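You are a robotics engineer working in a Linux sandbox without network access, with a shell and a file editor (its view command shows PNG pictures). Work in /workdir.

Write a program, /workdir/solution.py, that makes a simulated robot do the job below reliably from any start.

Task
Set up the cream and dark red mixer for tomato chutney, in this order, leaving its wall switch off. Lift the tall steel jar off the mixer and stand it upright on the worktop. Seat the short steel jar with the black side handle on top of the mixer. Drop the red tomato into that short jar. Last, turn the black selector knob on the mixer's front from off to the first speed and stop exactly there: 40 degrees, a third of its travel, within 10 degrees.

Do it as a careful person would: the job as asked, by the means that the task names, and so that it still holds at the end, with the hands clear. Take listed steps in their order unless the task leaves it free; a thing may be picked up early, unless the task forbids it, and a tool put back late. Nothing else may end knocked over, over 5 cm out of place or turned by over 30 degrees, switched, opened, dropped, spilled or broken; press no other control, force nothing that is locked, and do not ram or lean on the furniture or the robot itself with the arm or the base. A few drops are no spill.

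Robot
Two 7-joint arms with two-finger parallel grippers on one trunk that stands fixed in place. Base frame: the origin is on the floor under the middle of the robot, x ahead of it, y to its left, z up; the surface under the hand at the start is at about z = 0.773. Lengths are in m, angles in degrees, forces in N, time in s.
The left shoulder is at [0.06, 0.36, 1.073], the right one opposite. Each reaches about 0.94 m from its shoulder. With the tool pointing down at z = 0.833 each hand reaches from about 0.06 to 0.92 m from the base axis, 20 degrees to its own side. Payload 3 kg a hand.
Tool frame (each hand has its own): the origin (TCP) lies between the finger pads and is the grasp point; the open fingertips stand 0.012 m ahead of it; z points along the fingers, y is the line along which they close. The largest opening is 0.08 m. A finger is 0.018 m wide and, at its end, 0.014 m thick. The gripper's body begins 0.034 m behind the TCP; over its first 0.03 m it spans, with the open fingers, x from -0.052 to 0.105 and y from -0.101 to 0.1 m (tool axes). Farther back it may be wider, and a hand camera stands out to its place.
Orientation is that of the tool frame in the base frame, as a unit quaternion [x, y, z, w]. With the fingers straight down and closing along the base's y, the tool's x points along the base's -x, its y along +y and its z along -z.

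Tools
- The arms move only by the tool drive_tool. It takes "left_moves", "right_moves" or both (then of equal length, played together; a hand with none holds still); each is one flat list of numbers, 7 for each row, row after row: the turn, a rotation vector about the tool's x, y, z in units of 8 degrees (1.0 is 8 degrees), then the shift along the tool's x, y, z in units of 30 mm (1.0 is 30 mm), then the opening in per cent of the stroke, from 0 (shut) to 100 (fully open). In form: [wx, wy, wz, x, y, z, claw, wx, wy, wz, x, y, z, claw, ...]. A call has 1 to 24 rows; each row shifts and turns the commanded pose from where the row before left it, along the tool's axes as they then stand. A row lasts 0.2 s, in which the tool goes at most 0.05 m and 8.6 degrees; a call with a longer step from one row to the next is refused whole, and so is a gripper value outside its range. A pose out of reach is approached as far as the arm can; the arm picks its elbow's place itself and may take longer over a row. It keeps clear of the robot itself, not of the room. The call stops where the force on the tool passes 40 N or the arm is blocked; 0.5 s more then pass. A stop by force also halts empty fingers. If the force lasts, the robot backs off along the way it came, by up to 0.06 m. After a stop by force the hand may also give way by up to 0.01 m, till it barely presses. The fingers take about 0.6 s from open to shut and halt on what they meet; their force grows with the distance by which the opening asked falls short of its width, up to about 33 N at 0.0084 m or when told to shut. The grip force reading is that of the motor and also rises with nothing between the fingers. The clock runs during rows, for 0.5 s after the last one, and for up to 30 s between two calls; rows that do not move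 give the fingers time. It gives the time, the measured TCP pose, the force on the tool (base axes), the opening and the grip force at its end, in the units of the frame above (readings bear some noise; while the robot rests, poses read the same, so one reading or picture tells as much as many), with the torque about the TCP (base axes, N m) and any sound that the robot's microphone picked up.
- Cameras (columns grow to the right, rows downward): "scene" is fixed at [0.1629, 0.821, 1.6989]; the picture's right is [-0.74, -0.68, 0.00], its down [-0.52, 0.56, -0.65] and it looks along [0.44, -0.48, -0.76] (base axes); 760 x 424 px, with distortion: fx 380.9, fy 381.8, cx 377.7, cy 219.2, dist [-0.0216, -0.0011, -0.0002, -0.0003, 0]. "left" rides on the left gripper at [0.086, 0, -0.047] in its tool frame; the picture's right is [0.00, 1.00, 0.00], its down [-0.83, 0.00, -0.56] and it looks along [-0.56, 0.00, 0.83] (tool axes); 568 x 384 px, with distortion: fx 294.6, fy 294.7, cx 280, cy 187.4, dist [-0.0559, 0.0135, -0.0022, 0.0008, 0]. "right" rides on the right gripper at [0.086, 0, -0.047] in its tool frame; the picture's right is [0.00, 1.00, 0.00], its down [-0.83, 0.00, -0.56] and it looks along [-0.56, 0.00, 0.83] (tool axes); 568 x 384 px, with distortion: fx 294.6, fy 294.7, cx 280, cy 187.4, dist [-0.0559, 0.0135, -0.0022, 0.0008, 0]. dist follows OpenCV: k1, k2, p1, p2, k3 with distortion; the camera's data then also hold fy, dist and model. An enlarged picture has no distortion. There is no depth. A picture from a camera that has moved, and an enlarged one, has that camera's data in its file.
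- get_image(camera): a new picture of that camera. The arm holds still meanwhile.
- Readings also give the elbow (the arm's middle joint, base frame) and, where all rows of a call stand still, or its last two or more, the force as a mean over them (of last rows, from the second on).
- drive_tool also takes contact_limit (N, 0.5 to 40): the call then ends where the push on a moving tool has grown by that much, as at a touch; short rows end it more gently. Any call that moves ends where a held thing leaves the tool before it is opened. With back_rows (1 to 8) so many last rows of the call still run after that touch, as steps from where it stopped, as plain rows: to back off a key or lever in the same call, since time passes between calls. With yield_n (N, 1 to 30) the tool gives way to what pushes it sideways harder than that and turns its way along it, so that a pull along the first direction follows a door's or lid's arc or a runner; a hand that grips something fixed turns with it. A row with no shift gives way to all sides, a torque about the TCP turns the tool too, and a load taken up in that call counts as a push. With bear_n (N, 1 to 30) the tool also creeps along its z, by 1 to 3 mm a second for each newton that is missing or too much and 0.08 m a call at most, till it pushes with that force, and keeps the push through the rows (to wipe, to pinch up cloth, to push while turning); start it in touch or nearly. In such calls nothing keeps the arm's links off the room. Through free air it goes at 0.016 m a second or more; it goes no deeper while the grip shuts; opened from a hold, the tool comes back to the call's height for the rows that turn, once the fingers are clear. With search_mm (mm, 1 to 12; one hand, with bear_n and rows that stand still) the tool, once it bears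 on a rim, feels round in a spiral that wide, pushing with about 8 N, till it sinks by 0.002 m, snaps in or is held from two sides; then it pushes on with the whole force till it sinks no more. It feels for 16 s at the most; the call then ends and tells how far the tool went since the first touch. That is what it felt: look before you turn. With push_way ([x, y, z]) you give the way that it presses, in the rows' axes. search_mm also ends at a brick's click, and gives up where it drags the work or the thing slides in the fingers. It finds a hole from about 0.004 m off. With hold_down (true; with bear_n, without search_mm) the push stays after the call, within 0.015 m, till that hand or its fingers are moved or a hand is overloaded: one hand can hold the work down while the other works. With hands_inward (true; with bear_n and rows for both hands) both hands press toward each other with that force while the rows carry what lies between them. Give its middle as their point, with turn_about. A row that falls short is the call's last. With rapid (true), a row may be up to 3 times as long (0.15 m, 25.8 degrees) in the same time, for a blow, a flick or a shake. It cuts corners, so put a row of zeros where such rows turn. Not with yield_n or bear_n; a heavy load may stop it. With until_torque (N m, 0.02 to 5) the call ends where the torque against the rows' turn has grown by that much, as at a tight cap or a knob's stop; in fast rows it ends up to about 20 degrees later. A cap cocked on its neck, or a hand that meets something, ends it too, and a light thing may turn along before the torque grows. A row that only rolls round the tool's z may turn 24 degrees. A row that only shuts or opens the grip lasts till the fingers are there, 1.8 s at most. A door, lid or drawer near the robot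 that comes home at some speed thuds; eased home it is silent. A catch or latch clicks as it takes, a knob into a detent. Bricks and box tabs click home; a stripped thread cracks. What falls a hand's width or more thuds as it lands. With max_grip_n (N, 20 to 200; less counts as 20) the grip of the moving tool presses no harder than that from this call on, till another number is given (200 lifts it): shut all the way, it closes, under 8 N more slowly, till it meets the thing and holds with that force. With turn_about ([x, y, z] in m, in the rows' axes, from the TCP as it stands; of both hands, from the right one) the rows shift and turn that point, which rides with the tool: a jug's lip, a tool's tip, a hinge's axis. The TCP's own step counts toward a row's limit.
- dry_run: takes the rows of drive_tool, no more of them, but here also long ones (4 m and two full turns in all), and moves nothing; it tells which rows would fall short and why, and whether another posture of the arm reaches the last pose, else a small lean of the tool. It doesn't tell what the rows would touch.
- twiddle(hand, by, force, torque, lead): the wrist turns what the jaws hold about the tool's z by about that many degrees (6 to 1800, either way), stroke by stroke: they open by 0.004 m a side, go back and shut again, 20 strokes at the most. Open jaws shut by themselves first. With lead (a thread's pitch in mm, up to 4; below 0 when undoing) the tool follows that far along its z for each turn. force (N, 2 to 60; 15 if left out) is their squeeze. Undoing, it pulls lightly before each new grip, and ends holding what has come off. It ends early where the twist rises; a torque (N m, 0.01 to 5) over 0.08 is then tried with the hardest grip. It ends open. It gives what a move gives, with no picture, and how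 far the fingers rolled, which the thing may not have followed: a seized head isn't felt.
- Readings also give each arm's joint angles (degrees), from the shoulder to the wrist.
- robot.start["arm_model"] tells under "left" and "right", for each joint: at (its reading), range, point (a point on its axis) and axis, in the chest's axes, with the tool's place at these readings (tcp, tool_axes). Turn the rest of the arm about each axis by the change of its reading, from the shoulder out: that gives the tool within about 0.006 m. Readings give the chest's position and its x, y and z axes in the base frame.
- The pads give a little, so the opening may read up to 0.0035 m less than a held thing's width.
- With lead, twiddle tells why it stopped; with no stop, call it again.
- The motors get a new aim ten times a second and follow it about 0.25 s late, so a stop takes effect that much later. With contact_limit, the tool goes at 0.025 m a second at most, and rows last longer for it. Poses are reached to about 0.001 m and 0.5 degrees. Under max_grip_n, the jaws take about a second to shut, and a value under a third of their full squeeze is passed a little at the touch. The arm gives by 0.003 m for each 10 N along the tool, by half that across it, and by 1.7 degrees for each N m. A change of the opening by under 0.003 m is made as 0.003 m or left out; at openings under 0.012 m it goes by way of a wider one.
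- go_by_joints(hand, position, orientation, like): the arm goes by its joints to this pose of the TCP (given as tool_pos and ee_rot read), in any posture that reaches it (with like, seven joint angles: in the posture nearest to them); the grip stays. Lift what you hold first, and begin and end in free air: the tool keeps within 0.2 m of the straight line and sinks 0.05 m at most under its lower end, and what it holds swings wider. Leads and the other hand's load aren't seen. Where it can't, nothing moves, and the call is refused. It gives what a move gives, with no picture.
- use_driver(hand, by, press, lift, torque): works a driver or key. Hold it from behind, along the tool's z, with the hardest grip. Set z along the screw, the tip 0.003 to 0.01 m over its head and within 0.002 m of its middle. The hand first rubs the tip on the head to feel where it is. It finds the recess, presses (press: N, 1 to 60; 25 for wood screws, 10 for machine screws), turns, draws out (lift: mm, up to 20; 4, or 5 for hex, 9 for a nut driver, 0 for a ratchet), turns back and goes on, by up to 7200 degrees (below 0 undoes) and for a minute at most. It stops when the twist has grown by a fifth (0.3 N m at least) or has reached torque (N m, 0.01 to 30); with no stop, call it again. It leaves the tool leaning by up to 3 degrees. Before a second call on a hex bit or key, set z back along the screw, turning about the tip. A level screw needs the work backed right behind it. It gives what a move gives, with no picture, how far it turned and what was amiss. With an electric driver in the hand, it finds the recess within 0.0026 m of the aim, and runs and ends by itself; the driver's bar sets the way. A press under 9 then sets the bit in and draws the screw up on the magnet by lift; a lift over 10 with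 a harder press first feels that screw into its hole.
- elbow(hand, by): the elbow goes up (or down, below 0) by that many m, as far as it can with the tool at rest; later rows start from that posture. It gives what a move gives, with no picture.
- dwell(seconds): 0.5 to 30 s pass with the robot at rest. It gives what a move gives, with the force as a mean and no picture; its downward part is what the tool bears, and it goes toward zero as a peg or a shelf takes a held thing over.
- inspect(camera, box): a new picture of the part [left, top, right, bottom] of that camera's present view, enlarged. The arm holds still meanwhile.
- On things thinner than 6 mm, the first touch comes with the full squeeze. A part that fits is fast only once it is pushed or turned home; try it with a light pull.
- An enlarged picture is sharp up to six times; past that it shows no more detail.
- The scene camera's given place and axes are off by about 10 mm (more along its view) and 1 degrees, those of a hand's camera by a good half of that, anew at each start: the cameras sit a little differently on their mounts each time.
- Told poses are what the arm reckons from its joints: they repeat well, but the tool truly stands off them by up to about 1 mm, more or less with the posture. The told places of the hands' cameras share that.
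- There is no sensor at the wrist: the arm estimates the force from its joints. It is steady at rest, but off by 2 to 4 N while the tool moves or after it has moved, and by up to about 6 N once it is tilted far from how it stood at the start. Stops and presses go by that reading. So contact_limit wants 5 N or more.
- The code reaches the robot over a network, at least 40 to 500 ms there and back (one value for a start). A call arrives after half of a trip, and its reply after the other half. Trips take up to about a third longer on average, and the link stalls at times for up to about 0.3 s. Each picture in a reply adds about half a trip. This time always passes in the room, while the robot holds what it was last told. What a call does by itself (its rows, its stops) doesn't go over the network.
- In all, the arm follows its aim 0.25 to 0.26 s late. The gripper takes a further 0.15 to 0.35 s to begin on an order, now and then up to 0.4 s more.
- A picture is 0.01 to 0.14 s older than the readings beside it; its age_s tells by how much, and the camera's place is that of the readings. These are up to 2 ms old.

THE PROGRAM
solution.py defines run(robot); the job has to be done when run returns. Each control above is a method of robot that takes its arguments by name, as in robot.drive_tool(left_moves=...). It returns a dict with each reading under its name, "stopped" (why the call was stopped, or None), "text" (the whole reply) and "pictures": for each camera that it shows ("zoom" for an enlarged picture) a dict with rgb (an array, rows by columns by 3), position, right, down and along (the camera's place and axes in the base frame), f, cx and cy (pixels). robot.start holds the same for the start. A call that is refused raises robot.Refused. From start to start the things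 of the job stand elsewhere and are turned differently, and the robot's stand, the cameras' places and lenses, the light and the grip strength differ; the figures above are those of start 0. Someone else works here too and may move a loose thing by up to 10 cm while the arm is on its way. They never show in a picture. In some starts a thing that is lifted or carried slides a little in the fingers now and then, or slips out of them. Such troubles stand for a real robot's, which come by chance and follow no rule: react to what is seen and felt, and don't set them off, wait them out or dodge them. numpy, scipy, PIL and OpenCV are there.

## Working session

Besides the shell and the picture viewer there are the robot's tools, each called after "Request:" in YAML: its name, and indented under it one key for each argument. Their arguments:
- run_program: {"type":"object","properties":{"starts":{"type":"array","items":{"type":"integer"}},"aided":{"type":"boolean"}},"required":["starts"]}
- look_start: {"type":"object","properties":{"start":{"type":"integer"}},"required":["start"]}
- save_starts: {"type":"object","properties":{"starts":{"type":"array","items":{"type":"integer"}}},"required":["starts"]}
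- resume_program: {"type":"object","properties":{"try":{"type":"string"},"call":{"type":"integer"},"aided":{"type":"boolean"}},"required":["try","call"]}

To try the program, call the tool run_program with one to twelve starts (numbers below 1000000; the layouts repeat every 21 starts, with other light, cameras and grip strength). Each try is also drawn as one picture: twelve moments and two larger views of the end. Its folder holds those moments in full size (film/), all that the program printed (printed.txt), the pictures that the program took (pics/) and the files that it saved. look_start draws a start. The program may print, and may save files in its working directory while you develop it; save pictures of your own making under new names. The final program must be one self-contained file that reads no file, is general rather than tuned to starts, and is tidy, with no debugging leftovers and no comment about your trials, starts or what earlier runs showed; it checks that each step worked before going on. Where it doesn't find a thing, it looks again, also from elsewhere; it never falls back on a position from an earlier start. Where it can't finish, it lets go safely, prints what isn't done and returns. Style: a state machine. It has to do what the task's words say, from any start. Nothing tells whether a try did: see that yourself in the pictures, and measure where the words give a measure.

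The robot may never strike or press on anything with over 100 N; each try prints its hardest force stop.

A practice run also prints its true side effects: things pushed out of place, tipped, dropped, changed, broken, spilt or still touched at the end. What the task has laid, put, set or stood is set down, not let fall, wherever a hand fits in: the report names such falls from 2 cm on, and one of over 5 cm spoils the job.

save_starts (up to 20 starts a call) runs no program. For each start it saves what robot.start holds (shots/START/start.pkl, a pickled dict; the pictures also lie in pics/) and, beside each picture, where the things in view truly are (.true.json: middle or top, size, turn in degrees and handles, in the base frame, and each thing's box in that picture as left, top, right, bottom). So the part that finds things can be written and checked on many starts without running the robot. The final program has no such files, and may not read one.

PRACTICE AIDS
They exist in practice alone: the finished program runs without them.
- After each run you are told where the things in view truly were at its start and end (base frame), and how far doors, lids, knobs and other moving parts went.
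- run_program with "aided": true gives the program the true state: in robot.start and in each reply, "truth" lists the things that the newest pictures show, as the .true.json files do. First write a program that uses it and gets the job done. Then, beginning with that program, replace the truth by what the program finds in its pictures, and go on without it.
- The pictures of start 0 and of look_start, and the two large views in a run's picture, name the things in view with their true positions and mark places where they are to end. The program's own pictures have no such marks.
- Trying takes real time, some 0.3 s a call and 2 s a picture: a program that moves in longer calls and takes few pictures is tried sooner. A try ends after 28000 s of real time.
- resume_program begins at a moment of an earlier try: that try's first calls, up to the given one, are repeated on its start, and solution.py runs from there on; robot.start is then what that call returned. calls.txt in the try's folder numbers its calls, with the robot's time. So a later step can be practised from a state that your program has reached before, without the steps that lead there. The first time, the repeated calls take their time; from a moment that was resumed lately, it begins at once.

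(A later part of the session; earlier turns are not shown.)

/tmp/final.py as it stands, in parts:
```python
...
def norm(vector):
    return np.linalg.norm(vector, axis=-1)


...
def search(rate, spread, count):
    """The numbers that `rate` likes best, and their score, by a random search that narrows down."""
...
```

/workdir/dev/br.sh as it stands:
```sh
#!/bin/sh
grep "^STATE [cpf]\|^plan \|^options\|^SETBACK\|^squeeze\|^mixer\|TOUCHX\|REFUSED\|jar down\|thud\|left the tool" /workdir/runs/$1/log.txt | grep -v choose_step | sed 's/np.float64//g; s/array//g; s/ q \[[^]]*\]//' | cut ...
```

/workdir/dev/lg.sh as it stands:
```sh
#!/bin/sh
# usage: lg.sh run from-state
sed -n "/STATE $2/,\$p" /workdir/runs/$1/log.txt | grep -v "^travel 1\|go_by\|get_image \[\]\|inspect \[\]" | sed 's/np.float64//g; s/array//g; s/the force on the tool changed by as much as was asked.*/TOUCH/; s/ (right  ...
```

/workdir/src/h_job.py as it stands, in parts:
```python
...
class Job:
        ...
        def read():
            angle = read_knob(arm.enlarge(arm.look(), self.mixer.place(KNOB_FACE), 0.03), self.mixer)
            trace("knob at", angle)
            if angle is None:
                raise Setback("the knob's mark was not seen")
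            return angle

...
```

```bash
cd /workdir; dev/br.sh 051_start97 | cut -c1-170| head -30; echo; dev/br.sh 045_start10 | cut -c1-170 | head -20; echo; dev/br.sh 048_start79 | cut -c1-170 | head -20
```

```text
STATE find_mixer
STATE calibrate
mixer [ 0.8088 -0.375   0.7831] -1.3475 3 2 [ 0.0049  0.011   0.0045 -0.0053  0.0042 -0.006 ]
plan stand the tall jar on the worktop 1440 -1.2071 7.3577 2.4947 9.4592 [('grip', (75.0), (-111.0)), ('place', (75.0), (-130.0))]
  drive r t 55.6 [0.8076, -0.3751, 1.2007] F [-0.8, -1.1, -0.8] w 0.0 g 25.9 ['stopped in row 7 (right hand): the held thing left the tool; the commanded pose is now the 
SETBACK a move was stopped
plan stand the tall jar on the worktop 1440 -1.2672 6.332 1.2797 8.3622 [('grip', (75.0), (-91.0)), ('place', (75.0), (-110.0))]
  drive r t 112.3 [0.7305, -0.3954, 1.2051] F [-0.2, -0.9, -1.5] w 0.0 g 25.8 ['stopped in row 7 (right hand): the held thing left the tool; the commanded pose is now the
SETBACK a move was stopped
SETBACK nothing was found to stand the tall jar on the worktop
SETBACK nothing was found to stand the tall jar on the worktop
SETBACK nothing was found to stand the tall jar on the worktop
SETBACK nothing was found to stand the tall jar on the worktop

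STATE find_mixer
STATE calibrate
mixer [ 0.7889 -0.3164  0.7667] -2.956 3 2 [ 0.0025  0.0027  0.0001 -0.0045  0.0022  0.0052]
plan stand the tall jar on the worktop 1440 -1.0707 25.5555 2.9619 [('grip', (75.0), (-107.0)), ('place', (75.0), (-58.0))]
  drive r t 55.2 [0.703, -0.247, 1.1899] F [-0.1, 0.5, -0.6] w 0.0 g 28.0 ['stopped in row 7 (right hand): the held thing left the tool; the commanded pose is now the mea
SETBACK a move was stopped
SETBACK nothing was found to stand the tall jar on the worktop
SETBACK nothing was found to stand the tall jar on the worktop
SETBACK nothing was found to stand the tall jar on the worktop
SETBACK nothing was found to stand the tall jar on the worktop
SETBACK nothing was found to stand the tall jar on the worktop

STATE find_mixer
STATE calibrate
mixer [ 0.8702 -0.3625  0.768 ] -0.8916 3 2 [ 0.0052 -0.0031 -0.0043 -0.0041  0.0019  0.0038]
plan stand the tall jar on the worktop 1440 -1.1225 11.4859 2.6726 [('grip', (65.0), (-110.0)), ('place', (65.0), (-126.0))]
  drive r t 62.7 [0.8697, -0.362, 1.1797] F [3.0, 0.5, -1.5] w 0.0 g 25.3 ['stopped in row 6 (right hand): the held thing left the tool; the commanded pose is now the mea
SETBACK a move was stopped
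SETBACK a pose was out of reach
SETBACK a pose was out of reach
SETBACK a pose was out of reach
SETBACK a pose was out of reach
SETBACK a pose was out of reach
SETBACK a pose was out of reach
SETBACK a pose was out of reach
SETBACK a pose was out of reach
```

```bash
cd /workdir; cat > /tmp/t1.py <<'E'
import glob,re,numpy as np
for f in sorted(glob.glob('runs/04[5-9]*/log.txt')+glob.glob('runs/05*/log.txt')):
    L=[l for l in open(f) if l.startswith('held')]
    out=[]
    for l in L:
        m=re.search(r'\]\s+(\S+)\s+(\S+)\s+moved\s+\[(.*)\]',l)
        if m:
            v=np.array(m.group(3).split(),float)
            out.append('%.0f/%.0f'%(float(m.group(1)),1000*np.linalg.norm(v)))
    d=[float(l.split()[-1])*1000 for l in open(f) if l.startswith('short jar down')]
    big=any(float(o.split('/')[1])>9 for o in out) or len(d)>1
    if big: print(f.split('/')[1],' '.join(out[:9]),'| down',np.round(d[:6],1))
E
python /tmp/t1.py; sed -n 1,200p runs/058_start223/calls.txt | cut -c1-150 | sed -n 28,42p
```

```text
045_start18 4/11 0/1 1/2 | down [3.6]
046_start2 4/9 0/1 5/10 | down [-1.5]
047_start53 3/5 2/4 8/15 2/11 2/5 8/16 2/12 2/4 6/11 | down [25.5 25.5 25.3  2.7]
051_start80 6/13 0/1 0/2 | down [-0.4]
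051_start89 6/10 0/1 2/4 | down [1.6]
051_start90 4/7 0/1 1/2 3/7 0/1 1/3 | down [4.8 3.9]
056_start215 3/19 0/1 1/3 | down [0.7]
056_start217 6/13 0/3 2/4 | down [0.8]
058_start219 4/20 0/1 2/3 | down [1.3]
058_start221 7/13 0/1 1/2 | down [1.4]
058_start227 5/9 8/14 8/14 13/25 13/26 13/25 14/26 4/5 4/9 | down [27.6 30.9 28.7 22.8 23.3 30. ]
28 33.6 s get_image
29 67.1 s go_by_joints
30 68.7 s drive_tool
31 73.3 s drive_tool
32 75.4 s drive_tool
33 77.8 s drive_tool
34 80.2 s drive_tool
35 82.0 s drive_tool
36 84.3 s drive_tool
37 85.7 s drive_tool
38 87.3 s drive_tool
39 89.2 s go_by_joints
40 89.5 s get_image
41 91.4 s go_by_joints
42 91.7 s get_image
```

```bash
cd /workdir; for r in runs/04[5-9]* runs/05*; do if [ -f $r/log.txt ]; then awk -v r=$(basename $r) '/^STATE/{s=$2} /drive/{ if (/left the tool/ && s!~/tall/) {print r, s, "PREV", substr(prev,9,75); print "      ", substr($0,9,75), substr($0,index($0,"stopped"),18)}; prev=$0}' $r/log.txt; fi; done
```

```text
047_start45 take_tomato PREV r t 250.5 [0.3691, -0.273, 0.8004] F [0.2, 2.5, 1.0] w 0.0492 g 9.0 q [13, 
       r t 254.7 [0.3689, -0.2731, 0.8303] F [0.3, 1.3, 0.0] w 0.0468 g 0.1 q [13, stopped in row 5 (
047_start46 take_tomato PREV r t 261.1 [0.464, -0.4185, 0.7956] F [-1.5, -3.0, 2.8] w 0.0648 g 0.1 q [-9
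       r t 262.7 [0.464, -0.4184, 0.7956] F [-2.1, -2.1, 2.0] w 0.0465 g 21.9 q [- stopped in row 2 (
047_start46 take_tomato PREV r t 268.4 [0.464, -0.4185, 0.7955] F [-1.7, -2.3, 2.2] w 0.0471 g 13.0 q [-
       r t 272.6 [0.4638, -0.4184, 0.8252] F [-2.1, -2.8, -0.6] w 0.0446 g 0.2 q [ stopped in row 5 (
047_start49 take_tomato PREV r t 252.3 [0.479, -0.1193, 0.8237] F [-0.4, -0.1, -2.8] w 0.0474 g 14.3 q [
       r t 254.1 [0.4792, -0.1196, 0.9136] F [0.1, 0.6, -1.3] w 0.0451 g 0.1 q [27 stopped in row 6 (
047_start54 take_tomato PREV r t 283.6 [0.4735, -0.1379, 0.8265] F [-0.4, 0.8, -2.3] w 0.0488 g 10.3 q [
       r t 285.6 [0.4735, -0.1378, 0.9314] F [-0.5, -0.1, -0.2] w 0.0454 g 0.1 q [ stopped in row 7 (
047_start55 take_tomato PREV r t 271.6 [0.4379, -0.3023, 0.8034] F [1.1, 0.1, 2.8] w 0.064 g 0.1 q [14, 
       r t 272.8 [0.438, -0.3023, 0.8034] F [1.3, 0.1, 2.9] w 0.0493 g 4.9 q [14,  stopped in row 2 (
048_start46 drop_tomato PREV r t 236.1 [0.4648, -0.417, 1.0994] F [-2.6, -1.7, -0.4] w 0.0505 g 15.3 q [
       r t 239.0 [0.6342, -0.3914, 1.0993] F [-1.2, -2.2, 0.0] w 0.0484 g 0.0 q [- stopped in row 11 
051_start83 take_tomato PREV r t 215.3 [0.5896, 0.176, 0.7998] F [-0.7, 0.2, 2.3] w 0.0496 g 2.4 q [43, 
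       r t 217.4 [0.5897, 0.1761, 0.8] F [-1.2, 0.3, 1.6] w 0.0435 g 0.0 q [44, 53 stopped in row 2 (
051_start83 drop_tomato PREV r t 224.6 [0.5895, 0.1759, 1.1048] F [-0.6, -0.3, -1.2] w 0.0394 g 17.4 q [
       r t 226.3 [0.6554, 0.1266, 1.1048] F [-2.6, -0.6, 1.3] w 0.0354 g 0.0 q [38 stopped in row 6 (
051_start87 take_tomato PREV r t 238.0 [0.3686, -0.2716, 0.7995] F [-3.0, 0.4, 1.7] w 0.0637 g 0.1 q [21
       r t 239.8 [0.3687, -0.2716, 0.7996] F [-2.8, 0.7, 1.2] w 0.0494 g 4.6 q [21 stopped in row 2 (
051_start88 drop_tomato PREV r t 266.9 [0.4676, -0.4167, 1.0994] F [0.5, -1.5, 0.7] w 0.0483 g 11.4 q [-
       r t 270.0 [0.6821, -0.3849, 1.0983] F [-1.1, 1.6, 0.0] w 0.046 g 0.2 q [-3, stopped in row 12 
051_start88 take_tomato PREV r t 334.9 [0.6292, -0.4648, 0.7943] F [-2.0, -1.1, 0.3] w 0.0638 g 0.1 q [-
       r t 336.5 [0.6292, -0.4648, 0.7942] F [-2.1, -0.8, 0.6] w 0.0448 g 22.4 q [ stopped in row 2 (
051_start88 take_tomato PREV r t 406.4 [0.6283, -0.4634, 0.7955] F [1.3, -1.4, 2.2] w 0.0616 g 0.0 q [-2
       r t 408.2 [0.6283, -0.4634, 0.7954] F [1.3, -1.2, 2.4] w 0.0456 g 33.2 q [- stopped in row 2 (
056_start210 take_tomato PREV r t 235.9 [0.448, 0.1054, 0.8226] F [0.8, 2.3, -1.3] w 0.0484 g 7.7 q [47, 
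       r t 237.8 [0.4478, 0.1051, 0.913] F [0.2, 2.1, 1.7] w 0.046 g 0.0 q [46, 36 stopped in row 6 (
058_start221 take_tomato PREV r t 241.0 [0.3845, -0.2723, 0.7872] F [-1.2, -0.2, -1.2] w 0.0501 g 13.6 q 
       r t 242.5 [0.3844, -0.2732, 0.8167] F [-0.8, -0.3, -2.4] w 0.0475 g 0.1 q [ stopped in row 5 (
058_start224 take_tomato PREV r t 241.9 [0.3911, 0.1705, 0.7891] F [0.5, 1.0, 0.1] w 0.048 g 15.4 q [64, 
       r t 243.6 [0.3906, 0.1703, 0.8187] F [0.9, 0.2, 0.4] w 0.0446 g 0.5 q [63,  stopped in row 5 (
```

```bash
cd /workdir; ls runs/058_start223/pics | head -30; ls runs/058_start223/film; cat dev/mont.py
```

```text
000_left.json
000_left.png
000_right.json
000_right.png
000_scene.json
000_scene.png
001_right.json
001_right.png
002_left.json
002_left.png
006_right.json
006_right.png
007_zoom.json
007_zoom.png
009_right.json
009_right.png
011_zoom.json
011_zoom.png
013_right.json
013_right.png
014_zoom.json
014_zoom.png
017_right.json
017_right.png
019_right.json
019_right.png
022_right.json
022_right.png
024_right.json
024_right.png
00_0s.png
01_11s.png
02_23s.png
03_73s.png
04_86s.png
05_97s.png
06_139s.png
07_156s.png
08_177s.png
09_212s.png
10_235s.png
11_254s.png
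import sys,cv2,numpy as np,os
def mont(files,out,cols=2,w=None,label=True):
    ims=[cv2.imread(f) if isinstance(f,str) else f for f in files]
    if w: ims=[cv2.resize(i,(w,int(i.shape[0]*w/i.shape[1])),interpolation=cv2.INTER_AREA if w<i.shape[1] else cv2.INTER_CUBIC) for i in ims]
    H=max(i.shape[0] for i in ims); W=max(i.shape[1] for i in ims)
    rows=(len(ims)+cols-1)//cols
    M=np.zeros((rows*H,cols*W,3),np.uint8)
    for k,i in enumerate(ims):
        i=i.copy()
        if label and isinstance(files[k],str): cv2.putText(i,files[k].replace('runs/','').replace('pics/','')[-34:],(3,14),0,0.45,(0,255,255),1)
        M[k//cols*H:k//cols*H+i.shape[0],k%cols*W:k%cols*W+i.shape[1]]=i
    cv2.imwrite(out,M,[cv2.IMWRITE_JPEG_QUALITY,92] if out.endswith('jpg') else [])
if __name__=='__main__':
    mont(sys.argv[4:],sys.argv[1],int(sys.argv[2]),int(sys.argv[3]) or None)
```

```bash
cd /workdir; R=runs/058_start223; python dev/mont.py /tmp/m.jpg 2 568 $R/pics/006_right.png $R/pics/009_right.png $R/pics/013_right.png $R/pics/017_right.png $R/pics/019_right.png $R/pics/042_right.png
```

```text
[ WARN:0@0.033] global loadsave.cpp:275 findDecoder imread_('runs/058_start223/pics/042_right.png'): can't open/read file: check file path/integrity
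Traceback (most recent call last):
  File "/workdir/dev/mont.py", line 14, in <module>
    mont(sys.argv[4:],sys.argv[1],int(sys.argv[2]),int(sys.argv[3]) or None)
    ~~~~^^^^^^^^^^^^^^^^^^^^^^^^^^^^^^^^^^^^^^^^^^^^^^^^^^^^^^^^^^^^^^^^^^^^
  File "/workdir/dev/mont.py", line 4, in mont
    if w: ims=[cv2.resize(i,(w,int(i.shape[0]*w/i.shape[1])),interpolation=cv2.INTER_AREA if w<i.shape[1] else cv2.INTER_CUBIC) for i in ims]
                                   ^^^^^^^
AttributeError: 'NoneType' object has no attribute 'shape'
```

View /tmp/m.jpg

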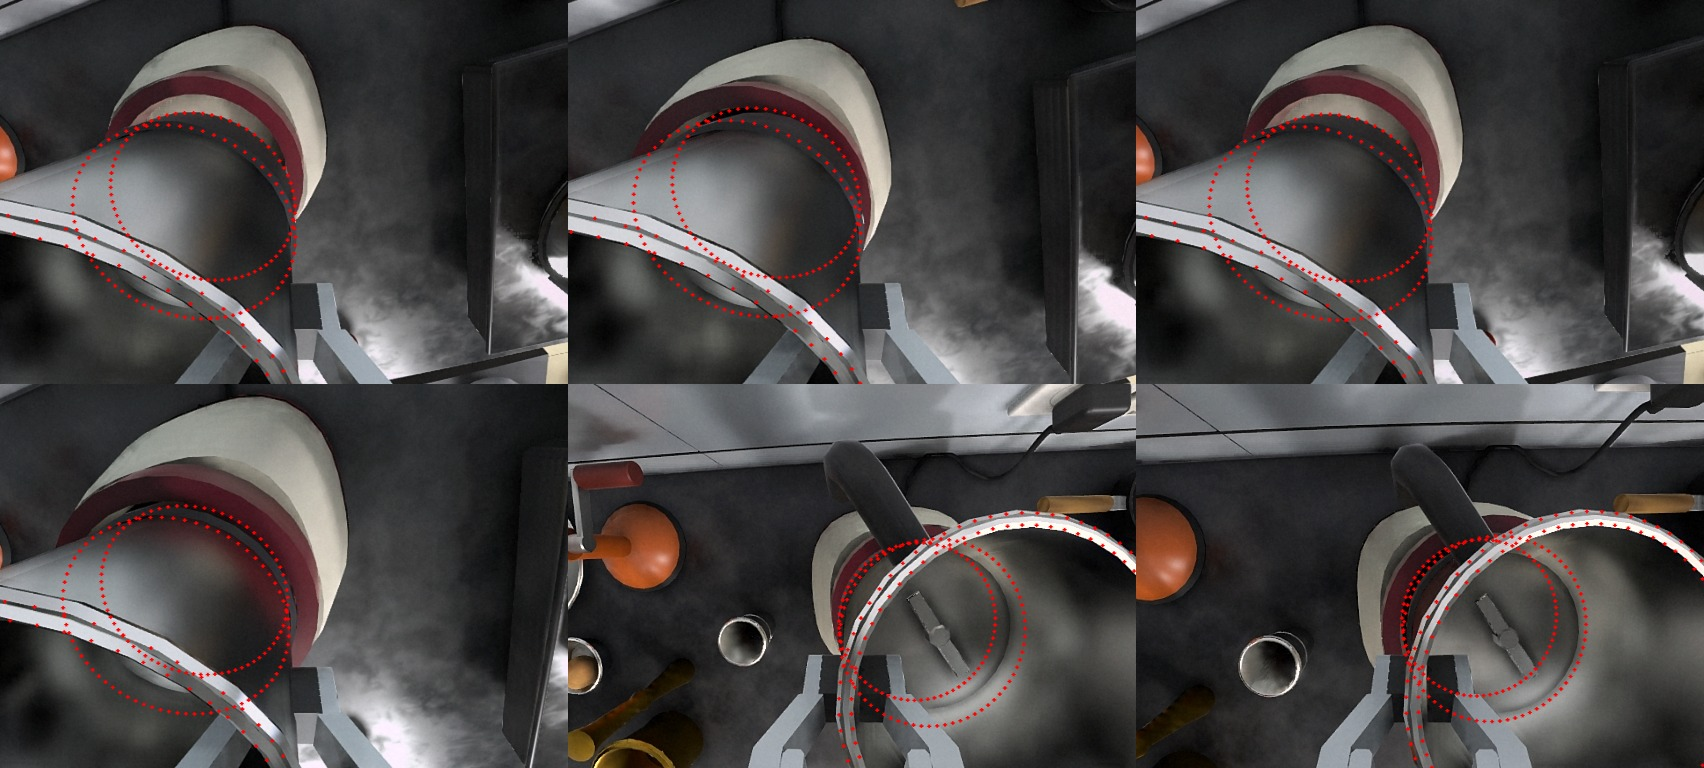

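```bash
cd /workdir; R=runs/058_start223; python dev/mont.py /tmp/m223.jpg 2 568 $R/pics/006_right.png $R/pics/009_right.png $R/pics/013_right.png $R/pics/017_right.png $R/pics/019_right.png $R/pics/002_left.png
```

```text
(no output)
```

View /tmp/m223.jpg

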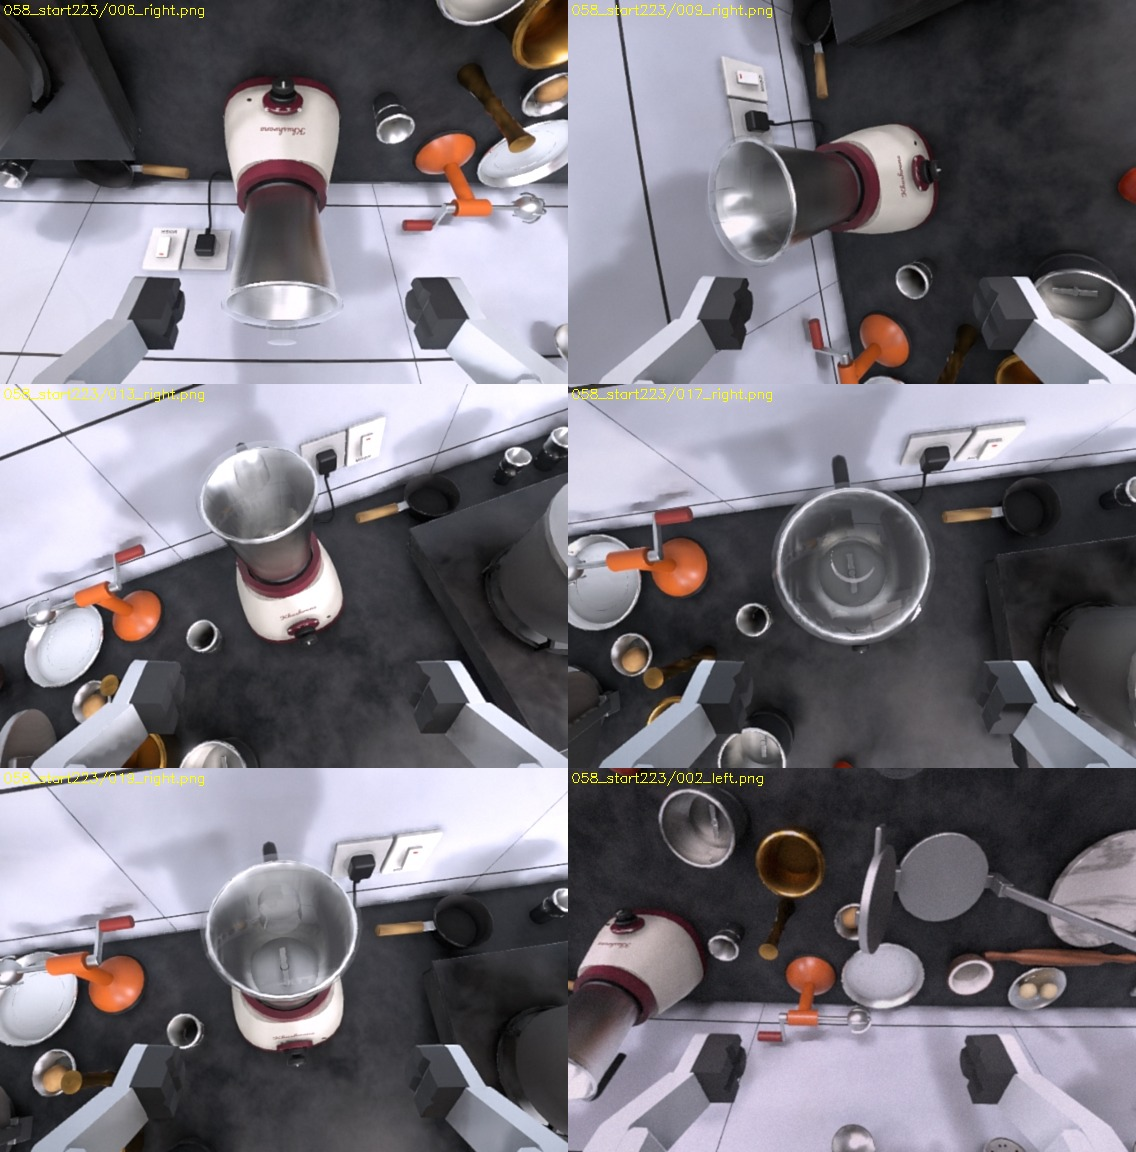

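```bash
cd /workdir; dev/lg.sh 047_start55 take_tall_jar 12 200; sed -n 26,36p runs/047_start55/calls.txt; cat build.sh; cat dev/z_dev.py
```

```text
STATE take_tall_jar
plan stand the tall jar on the worktop 1440 -1.1977 7.3161 2.5183 [('grip', (75.0), (-111.0)), ('place', (75.0), (-130.0))]
  drive r t 52.1 [0.809, -0.3765, 1.2061] F [-0.6, 0.0, -0.1] w 0.06 g 0.1 q [1, 30, -1, 61, -5, 75, -158] 
  drive r t 56.6 [0.809, -0.3761, 1.1493] F [-1.0, -1.3, 0.9] w 0.06 g 0.0 q [1, 28, -1, 72, -6, 66, -157] 
  drive r t 58.7 [0.8089, -0.3764, 1.1493] F [-1.9, -2.0, 0.8] w 0.0333 g 41.3 q [1, 28, -1, 72, -6, 66, -157] 
  drive r t 61.0 [0.8091, -0.3761, 1.2057] F [1.5, -0.1, -6.2] w 0.0333 g 41.3 q [0, 30, 0, 61, -6, 75, -158] 
STATE stand_tall_jar
  drive r t 66.3 [0.4049, -0.4872, 1.2055] F [0.8, 0.4, -4.9] w 0.0333 g 40.7 q [-9, -44, -6, 142, -12, 69, -151] 
  drive r t 70.8 [0.405, -0.4878, 1.1482] F [-0.3, 0.7, -4.2] w 0.0333 g 40.8 q [-10, -44, -6, 150, -12, 60, -150] 
  drive r t 75.3 [0.4044, -0.4872, 1.0917] F [0.5, 0.0, -6.2] w 0.0333 g 41.1 q [-10, -42, -8, 157, -14, 52, -149] 
  drive r t 79.8 [0.4046, -0.4869, 1.0343] F [0.5, 0.3, -4.8] w 0.0333 g 40.3 q [-12, -38, -8, 163, -15, 41, -148] 
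  drive r t 83.6 [0.4046, -0.4865, 0.9901] F [0.2, -0.2, -5.4] w 0.0335 g 40.9 q [-13, -32, -8, 167, -18, 32, -146] ["stopped in row 15: TOUCH
26 27.9 s get_image
27 29.6 s go_by_joints
28 29.8 s get_image
29 50.6 s go_by_joints
30 52.1 s drive_tool
31 56.6 s drive_tool
32 58.7 s drive_tool
33 61.0 s drive_tool
34 66.3 s drive_tool
35 70.8 s drive_tool
36 75.3 s drive_tool
#!/bin/sh
cd /workdir && cat src/[a-h]_*.py dev/z_dev.py > solution.py && python3 -m py_compile solution.py


# ---- development recorder
import pickle as _pickle, time as _time
np.set_printoptions(precision=4, suppress=True, linewidth=200)
_log = open("log.txt", "w", buffering=1)
_rec = []
_state = [None]
def trace(*a):
    if a[0] == "STATE": _state[0] = a[1]
    print(*[round(float(x), 4) if isinstance(x, (float, np.floating)) else x for x in a], file=_log)
class _Spy:
    def __init__(s, robot): s._r = robot; s.job = None
    def __getattr__(s, name):
        f = getattr(s._r, name)
        if name in ("start", "Refused"): return f
        def call(**kw):
            try: r = f(**kw)
            except s._r.Refused as e:
                trace("  REFUSED", name, e); raise
            h = kw.get("hand") or kw.get("camera") or ("left" if "left_moves" in kw else "right")
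            if name in ("get_image", "inspect"):
                a = s.job.arm
                p = {k: v for k, v in r["pictures"]["zoom" if name == "inspect" else h].items() if k != "rgb"}
                _rec.append(dict(state=_state[0], kind=name, hand=h, cam=p, mount=a.mount.copy(), truth=r.get("truth"),
                                 tool=(np.array(a.pose.origin), np.array(a.pose.axes)), width=a.width,
                                 things=[None if t is None else (np.array(t.origin), np.array(t.axes)) for _, t in s.job.things()],
                                 plan=None if s.job.plan is None else {k: (np.array(v.origin), np.array(v.axes)) for k, v in vars(s.job.plan).items() if isinstance(v, Pose)}))
                trace("  pic", len(_rec) - 1, name, [(t["name"], t.get("centre"), t.get("yaw"), t.get("tilt"), t.get("now"), t.get("foot_top_z")) for t in r.get("truth") or [] if _state[0] not in ("survey", "calibrate") and t["name"] in _WHAT.get(_state[0].split("_")[1], ())])
            else:
                extra = [l for l in r["text"].split("\n") if not l.startswith(("left_", "right_", "time", "chest")) and "joints allow" not in l]
                trace("  " + name[:5], h[0], "t", r["time"], r[h + "_tool_pos"], "F", r[h + "_force"], "w", r[h + "_width"], "g", r[h + "_grip_force"], "q", [round(x) for x in r[h + "_joint angles"]], extra or "")
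            return r
        return call
_WHAT = dict(tall=["tall mixer jar"], short=["small mixer jar"], tomato=["ripe tomato"], knob=["mixer speed knob"], mixer=["tall mixer jar", "small mixer jar", "ripe tomato"])
_glide = Arm.glide
def _g(self, goal, pace, **o):
    out = _glide(self, goal, pace, **o)
    e = 1000 * (self.pose.origin - self.aim.origin); w = np.degrees(rotation_vector(self.aim.axes.T @ self.pose.axes))
    if norm(e) > 1.5 or norm(w) > 0.8: trace("    off", e.round(1), w.round(1))
    return out
Arm.glide = _g
def run(robot):
    spy = _Spy(robot); spy.job = Job(spy)
    try: spy.job.run()
    finally: _pickle.dump(_rec, open("rec.pkl", "wb"))
MOST_ATTEMPTS = 6
```

```bash
cd /workdir; cat > /tmp/t2.py <<'E'
import glob,re,numpy as np
rows=[]
for f in sorted(glob.glob('runs/04[5-9]*/log.txt')+glob.glob('runs/05*/log.txt')):
    L=open(f).read().split('\n')
    try: i=L.index('STATE take_tall_jar')
    except ValueError: continue
    g=None;lost=False;pitch=None;fz=None
    for l in L[i:]:
        if l.startswith('STATE') and 'tall' not in l: break
        if l.startswith('plan stand'):
            m=re.findall(r'float64\((-?[\d.]+)\)',l); pitch=m
        m=re.search(r'F \[(.*?)\] w (\S+) g (\S+)',l)
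        if m and g is None and 0.02<float(m.group(2))<0.04: g=float(m.group(3))
        if 'left the tool' in l: lost=True
    if g: rows.append((g,f.split('/')[1].replace('_start',':'),int(f.split('/')[1].split('start')[1])%21,pitch and pitch[0],'LOST' if lost else ''))
print('; '.join('%.0f %s L%d p%s %s'%r for r in sorted(rows)))
E
python /tmp/t2.py
```

```text
28 048:75 L12 p35.0 ; 29 058:221 L11 p55.0 ; 29 058:226 L16 p65.0 ; 29 046:20 L20 p35.0 ; 29 047:51 L9 p55.0 ; 29 056:218 L8 p75.0 ; 30 048:63 L0 p55.0 ; 30 047:54 L12 p45.0 ; 30 047:57 L15 p35.0 ; 31 051:92 L8 p75.0 ; 31 058:223 L13 p75.0 LOST; 31 058:225 L15 p35.0 ; 32 045:18 L18 p45.0 ; 32 056:210 L0 p55.0 ; 32 046:18 L18 p45.0 ; 32 048:79 L16 p65.0 LOST; 32 050:79 L16 p65.0 ; 32 056:211 L1 p65.0 ; 32 051:97 L13 p75.0 LOST; 33 048:65 L2 p75.0 ; 33 046:0 L0 p55.0 ; 33 058:227 L17 p45.0 ; 34 048:77 L14 p75.0 ; 34 045:11 L11 p55.0 ; 34 048:60 L18 p45.0 ; 34 047:48 L6 p45.0 ; 35 048:73 L10 p75.0 ; 35 045:19 L19 p65.0 ; 35 051:80 L17 p55.0 ; 35 058:230 L20 p35.0 ; 36 051:89 L5 p75.0 ; 36 058:228 L18 p55.0 ; 37 048:61 L19 p65.0 ; 37 045:16 L16 p65.0 ; 37 056:216 L6 p45.0 ; 37 051:82 L19 p65.0 ; 37 045:10 L10 p75.0 LOST; 37 047:50 L8 p75.0 ; 37 051:87 L3 p65.0 ; 37 056:214 L4 p55.0 ; 38 046:10 L10 p75.0 ; 38 051:81 L18 p45.0 ; 38 048:64 L1 p65.0 ; 38 046:1 L1 p65.0 ; 38 047:49 L7 p55.0 ; 39 056:212 L2 p75.0 ; 39 056:219 L9 p35.0 ; 39 056:217 L7 p45.0 ; 40 051:93 L9 p55.0 ; 40 047:47 L5 p75.0 ; 40 056:213 L3 p65.0 ; 40 058:219 L9 p55.0 ; 41 051:88 L4 p55.0 ; 41 058:229 L19 p65.0 ; 41 047:55 L13 p75.0 ; 41 048:62 L20 p35.0 ; 41 056:215 L5 p75.0 ; 42 051:83 L20 p35.0 ; 42 045:14 L14 p75.0 ; 42 051:90 L6 p45.0 ; 43 051:91 L7 p55.0 ; 43 046:2 L2 p75.0 ; 43 047:59 L17 p45.0 ; 43 048:46 L4 p55.0 ; 43 056:220 L10 p75.0 ;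 43 048:53 L11 p55.0 ; 43 058:224 L14 p75.0 ; 43 049:46 L4 p85.0 ; 43 047:53 L11 p55.0 ; 43 047:46 L4 p55.0 ; 45 058:222 L12 p35.0 ; 45 047:45 L3 p65.0 
```

```bash
cd /workdir; dev/lg.sh 056_start218 take_tall_jar 12 200 | grep drive; sed -n 28,36p runs/056_start218/calls.txt
cat > solution.py <<'E'
import numpy as np
from scipy.spatial.transform import Rotation
def run(robot):
    s=robot.start
    h='right' if s['right_width']<0.05 else 'left'
    R=Rotation.from_quat(s[h+'_ee_rot']).as_matrix()
    def go(steps,**o):
        rows=[float(x) for st in steps for x in (0,0,0,*(np.array(st)@R/0.03),0)]
        r=robot.drive_tool(**{h+'_moves':rows},**o)
        print(r['time'],r[h+'_tool_pos'],r[h+'_force'],r[h+'_width'],r[h+'_grip_force'],r['stopped'])
        robot.get_image(camera=h)
        return r[h+'_width']>0.01
    robot.get_image(camera=h)
    if not go([[-0.02,0,0]]*10): return
    for a in (0.02,0.045):
        if not go([[-a,0,0]]*2+[[a,0,0]]*2+[[-a,0,0]]*2+[[a,0,0]]*2): return
        if not go([[0,0,a]]*2+[[0,0,-a]]*2+[[0,0,a]]*2+[[0,0,-a]]*2): return
    for a in (0.1,):
        if not go([[-a,0,0],[0,0,0],[a,0,0],[0,0,0]]*2,rapid=True): return
        if not go([[0,0,a],[0,0,0],[0,0,-a],[0,0,0]]*2,rapid=True): return
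E
```

```text
  drive r t 53.2 [0.7919, -0.2348, 1.1942] F [-1.3, -0.9, -1.6] w 0.0601 g 0.0 q [11, 27, 0, 67, -6, 72, -158] 
  drive r t 57.6 [0.7915, -0.2348, 1.1374] F [-2.4, 0.1, 0.3] w 0.0601 g 0.2 q [10, 26, 0, 77, -6, 63, -157] 
  drive r t 59.1 [0.7915, -0.2345, 1.1376] F [-1.6, 0.9, 0.4] w 0.0331 g 29.2 q [10, 26, 0, 76, -6, 63, -157] 
  drive r t 61.4 [0.7911, -0.2348, 1.1943] F [0.2, 1.3, -6.6] w 0.0331 g 29.2 q [10, 27, 1, 67, -6, 72, -157] 
  drive r t 65.3 [0.5605, -0.0599, 1.1938] F [0.5, -2.5, -5.5] w 0.0331 g 29.2 q [20, -5, 12, 110, -5, 61, -157] 
28 28.0 s get_image
29 51.9 s go_by_joints
30 53.2 s drive_tool
31 57.6 s drive_tool
32 59.1 s drive_tool
33 61.4 s drive_tool
34 65.3 s drive_tool
35 69.7 s drive_tool
36 74.2 s drive_tool
```

Request:
resume_program:
  try: "056_start218"
  call: 33

```text
start 218: the program ran to its end; ended at 80 s after 15 calls; force stops 0; side effects: wet jar/cap is still touched; picture: runs/059_start218/film.png
truly, at the start (base frame, m): tall mixer jar middle [0.816, -0.235, 1.016], turned -3.0 degrees; main worktop top [0.64, 0.577, 0.771], turned -3.0 degrees; small mixer jar middle [0.395, -0.007, 0.823], turned -157.0 degrees; mixer jar seat top [0.792, -0.234, 0.931], turned -3.0 degrees; ripe tomato middle [0.27, -0.257, 0.789], turned -155.0 degrees; mixer speed knob middle [0.68, -0.227, 0.839], turned to 0.0 degrees (shut 0.0, open 120.0); tall mixer jar lid middle [0.792, -0.234, 1.122], turned -3.0 degrees; puri press lid middle [0.638, 0.249, 0.895], turned to 110.0 degrees (shut 0.0, open 110.0); pressure cooker lid middle [0.515, -0.564, 1.066], turned 147.0 degrees; kadhi ladle middle [0.941, 0.198, 1.245], turned -93.0 degrees; brass pestle middle [0.7, 0.072, 0.858], turned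 -3.0 degrees; brass mortar middle [0.592, 0.109, 0.814], turned -3.0 degrees; flour sieve middle [0.947, 0.315, 1.301], turned -93.0 degrees
truly, at the end (base frame, m): tall mixer jar middle [0.613, -0.234, 1.068], turned -2.0 degrees; main worktop top [0.64, 0.577, 0.771], turned -3.0 degrees; small mixer jar middle [0.395, -0.007, 0.823], turned -157.0 degrees; mixer jar seat top [0.792, -0.234, 0.931], turned -3.0 degrees; ripe tomato middle [0.27, -0.257, 0.789], turned -155.0 degrees; mixer speed knob middle [0.68, -0.227, 0.839], turned to 0.0 degrees (shut 0.0, open 120.0); tall mixer jar lid middle [0.592, -0.234, 1.175], turned -2.0 degrees; mixer coupler middle [0.792, -0.234, 0.935], turned to 0.0 degrees (shut 0.0, open 360.0); pressure cooker lid middle [0.515, -0.564, 1.066], turned 147.0 degrees; mixer grinder middle [0.792, -0.234, 0.862], turned -93.0 degrees; pressure cooker middle [0.525, -0.571, 0.968], turned 147.0 degrees; mixer grinder plug middle [0.941, -0.383, 0.946], turned -93.0 degrees
truly, parts that move: mixer speed knob turns from 0 (shut) to 120 (open) degrees: 0 at the start, 0 to 0 on the way, 0 at the end; puri press lid turns from 0 (shut) to 110 (open) degrees: 110 at the start, 110 to 110 on the way, 110 at the end; mixer wall switch turns from -11 (shut) to 11 (open) degrees: -11 at the start, -11 to -11 on the way, -11 at the end; mixer coupler turns from 0 (shut) to 360 (open) degrees: 0 at the start, 0 to 0 on the way, 0 at the end
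64.4 [0.5914, -0.234, 1.1943] [-1.0, 0.3, -6.8] 0.0331 29.1 None
67.0 [0.5915, -0.2343, 1.1943] [-1.9, -0.4, -6.4] 0.0331 29.1 None
69.4 [0.5914, -0.2341, 1.1945] [-1.5, -2.1, -6.1] 0.0331 29.4 None
71.9 [0.5909, -0.2345, 1.1949] [-2.0, -0.4, -5.8] 0.0331 29.0 None
74.4 [0.5914, -0.2343, 1.1946] [-1.8, 1.1, -5.5] 0.0331 29.5 None
76.9 [0.5923, -0.2339, 1.1916] [-1.0, -0.3, -6.4] 0.0328 28.7 None
79.4 [0.5916, -0.2338, 1.1943] [-2.0, 1.0, -7.6] 0.0328 28.8 None
```

```bash
cd /workdir; ./build.sh; for r in 056_start215 058_start219; do dev/lg.sh $r take_short_jar 40 170 | grep -v "^plans\|pic \|off" | sed 's/ q \[.*\]//' | sed -n '2p;7,22p'; echo; done;  dev/lg.sh 058_start227 take_short_jar 400 170 | grep "^plan \|^held\|down\|SETB\|on mixer"
```

```text
plan seat the short jar on the mixer 1820 -0.199 26.8993 1.5058 5.7388 [('grip', (70.0), (-170.0)), ('place', (70.0), (-132.0))]
  drive r t 124.1 [0.4876, -0.2889, 0.9005] F [-1.1, 0.2, -0.7] w 0.0299 g 0.1 
standing 0.7559 [-0.0011  0.0011  0.0013 -0.1002  0.4852]
  drive r t 128.7 [0.4855, -0.2886, 0.8527] F [-0.7, 1.2, -0.9] w 0.0299 g 0.1 
  drive r t 130.1 [0.4856, -0.288, 0.8541] F [-1.2, 0.1, 1.6] w 0.0058 g 40.6 
  drive r t 131.8 [0.4852, -0.2883, 0.8822] F [-1.5, 0.9, -3.9] w 0.0031 g 41.0 
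  drive r t 134.6 [0.4851, -0.2886, 1.082] F [-1.2, 0.2, -3.3] w 0.0031 g 41.9 
STATE seat_short_jar
  drive r t 139.0 [0.793, -0.4431, 1.0708] F [-0.3, -0.5, -3.3] w 0.0031 g 41.9 
  drive r t 140.1 [0.795, -0.4528, 1.0708] F [-0.3, 0.7, -3.8] w 0.0031 g 40.8 
fit 1.4985 [0.7444] [0.7614]
held [ 0.005  -0.038   0.0419] 3.3502 90.8502 moved [ 0.0072 -0.0055 -0.0169]
  drive r t 142.1 [0.7954, -0.4457, 1.087] F [-0.2, 0.5, -4.1] w 0.0031 g 40.9 
fit 1.3943 [0.7119] [0.6896]
held [ 0.0055 -0.0253  0.0603] 0.1865 90.6807 moved [ 0.0006 -0.0005 -0.0002]
  drive r t 145.1 [0.791, -0.4206, 1.0633] F [-1.6, -0.6, -3.8] w 0.0031 g 40.4 
  drive r t 148.4 [0.7909, -0.4204, 1.0269] F [-0.2, 1.0, -2.8] w 0.0031 g 41.0 ["stopped in row 14: TOUCH

plan seat the short jar on the mixer 1820 -0.2177 33.7245 1.9991 6.4824 [('grip', (60.0), (-46.0)), ('place', (60.0), (-110.0))]
  drive l t 203.1 [0.633, 0.1694, 0.9224] F [2.1, -1.9, 1.5] w 0.0302 g 0.0 
standing 0.7068 [-0.0012 -0.002   0.0005 -0.3142 -0.1921]
  drive l t 207.6 [0.6325, 0.1667, 0.8724] F [0.5, -1.7, 2.7] w 0.0302 g 0.1 
  drive l t 208.9 [0.6322, 0.1669, 0.8727] F [0.7, -0.3, 3.9] w 0.007 g 40.7 
  drive l t 211.2 [0.6326, 0.1669, 0.9031] F [1.2, -1.3, -2.5] w 0.0065 g 40.5 
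  drive l t 214.8 [0.6335, 0.1683, 1.1002] F [1.2, -1.7, -3.2] w 0.0065 g 39.4 
STATE seat_short_jar
  drive l t 218.6 [0.8288, 0.0091, 1.0899] F [0.8, -1.5, -3.0] w 0.0065 g 40.8 
  drive l t 219.5 [0.8327, 0.0, 1.0909] F [1.2, -0.9, -2.5] w 0.0065 g 40.1 
fit 1.4631 [0.6668] [0.8133]
held [ 0.0153 -0.0406  0.0418] 4.3289 70.3066 moved [ 0.0026 -0.0054 -0.0193]
  drive l t 221.7 [0.8254, 0.0089, 1.1061] F [0.8, -1.1, -3.0] w 0.0065 g 40.3 
fit 1.3422 [0.6239] [0.7231]
held [ 0.0073 -0.0233  0.0608] 0.2034 70.3121 moved [-0.0003  0.0002  0.0011]
  drive l t 224.6 [0.8152, 0.0313, 1.0812] F [1.0, -0.3, -2.5] w 0.0065 g 40.3 
  drive l t 227.7 [0.8157, 0.0308, 1.0459] F [0.6, -1.3, -0.8] w 0.0065 g 39.7 ["stopped in row 13: TOUCH

plan seat the short jar on the mixer 1820 -0.9785 3.2643 2.2771 7.3214 [('grip', (50.0), (51.0)), ('place', (50.0), (-29.0))]
held [-0.0045  0.0257  0.0567] 5.1251 -94.2647 moved [ 0.0041 -0.0083 -0.0015]
held [-0.018   0.0162  0.0665] 7.9047 -93.7384 moved [0.004  0.0048 0.0129]
short jar down 0.0276
held [0.0008 0.0396 0.0554] 7.871 -94.5855 moved [-0.004  -0.0057 -0.0126]
held [-0.0207  0.0059  0.0721] 13.4823 -92.8633 moved [0.0072 0.0015 0.0242]
short jar down 0.0309
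held [0.0035 0.0519 0.0502] 13.1021 -94.606 moved [-0.0054 -0.0009 -0.025 ]
held [-0.02    0.0053  0.0733] 13.0491 -92.8759 moved [0.0066 0.0007 0.0245]
short jar down 0.0287
held [0.0037 0.0523 0.0533] 13.6341 -94.6649 moved [-0.0078 -0.0008 -0.0244]
held [-0.0116  0.0195  0.0622] 3.545 -94.3891 moved [0.0017 0.0016 0.0047]
short jar down 0.0228
held [-0.0187  0.029   0.0648] 4.4686 -94.0569 moved [0.0019 0.0037 0.0083]
held [-0.0003  0.0274  0.0564] 5.0962 -94.0914 moved [-0.0022 -0.0035 -0.0083]
short jar down 0.0233
held [-0.0177  0.0286  0.0651] 5.3402 -94.0262 moved [0.0022 0.0037 0.009 ]
held [-0.0097  0.012   0.0649] 6.6626 -94.1374 moved [ 0.003  -0.0045  0.011 ]
short jar down 0.03
SETBACK the short jar does not go into its seat
on mixer None [True, False, False, False] None
plan seat the short jar on the mixer 1820 -0.9845 3.4514 1.5132 7.3214 [('grip', (50.0), (36.0)), ('place', (50.0), (-29.0))]
held [-0.0177  0.0151  0.0607] 10.3223 -72.796 moved [ 0.013  -0.0058  0.0124]
held [-0.0089  0.0229  0.0581] 0.6938 -73.5481 moved [ 0.0013  0.0005 -0.0004]
short jar down 0.0242
held [-0.0111  0.0332  0.0609] 0.35 -73.5372 moved [-0.0001 -0.0006 -0.0001]
held [-0.0086  0.0244  0.0611] 0.4528 -73.4753 moved [-0.0007 -0.      0.0002]
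short jar down 0.025
held [-0.0122  0.0325  0.0604] 0.7086 -73.2719 moved [-0.0002  0.0007 -0.0001]
held [-0.0083  0.0231  0.06  ] 0.063 -73.3062 moved [-0.0006 -0.0007 -0.0002]
short jar down 0.0236
held [-0.0126  0.0328  0.0596] 0.1719 -73.2979 moved [0.0008 0.0007 0.0011]
held [-0.0085  0.0244  0.0596] 0.1745 -73.3003 moved [-0.0003  0.0001 -0.0006]
short jar down 0.029
held [-0.011   0.0328  0.0602] 0.2534 -73.3785 moved [ 0.0004 -0.0001  0.0001]
held [-0.0082  0.0232  0.06  ] 0.2151 -73.3087 moved [ 0.0001 -0.0002 -0.0002]
short jar down 0.0282
held [-0.012   0.0327  0.0604] 0.1102 -73.4127 moved [-0.0006  0.      0.0003]
held [-0.0086  0.0236  0.0588] 0.1135 -73.2969 moved [ 0.0004  0.0005 -0.0004]
short jar down 0.0252
SETBACK the short jar does not go into its seat
on mixer None [True, False, False, False] None
plan seat the short jar on the mixer 1820 -1.029 4.3014 0.8316 6.6151 [('grip', (50.0), (22.0)), ('place', (50.0), (-29.0))]
held [-0.0135  0.0396  0.0514] 4.3728 -66.9418 moved [ 0.0024  0.0057 -0.0096]
held [-0.0074  0.0238  0.0598] 0.163 -66.9142 moved [ 0.0001 -0.     -0.001 ]
short jar down -0.0003
held [-0.0018  0.0023  0.0013] 1.6673 -66.9784 moved [-0.0015  0.0027  0.0012]
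on mixer None [True, np.True_, np.False_, False] (([ 0.0008,  0.0024, -0.0018]), (0.7591605474887505))
plan drop the tomato into the short jar 3024 -0.4064 29.7253 1.6276 0.7377 [('grip', (60.0), (169.0)), ('place', (55.0), (111.0))]
on mixer None [True, np.True_, np.True_, False] (([ 0.0015,  0.0028, -0.0015]), (0.5346097613148976))
plan turn the knob to the first speed 63 -0.5204 18.6488 0.6424 0.9062 [('grip', (44.0), (97.0))]
```

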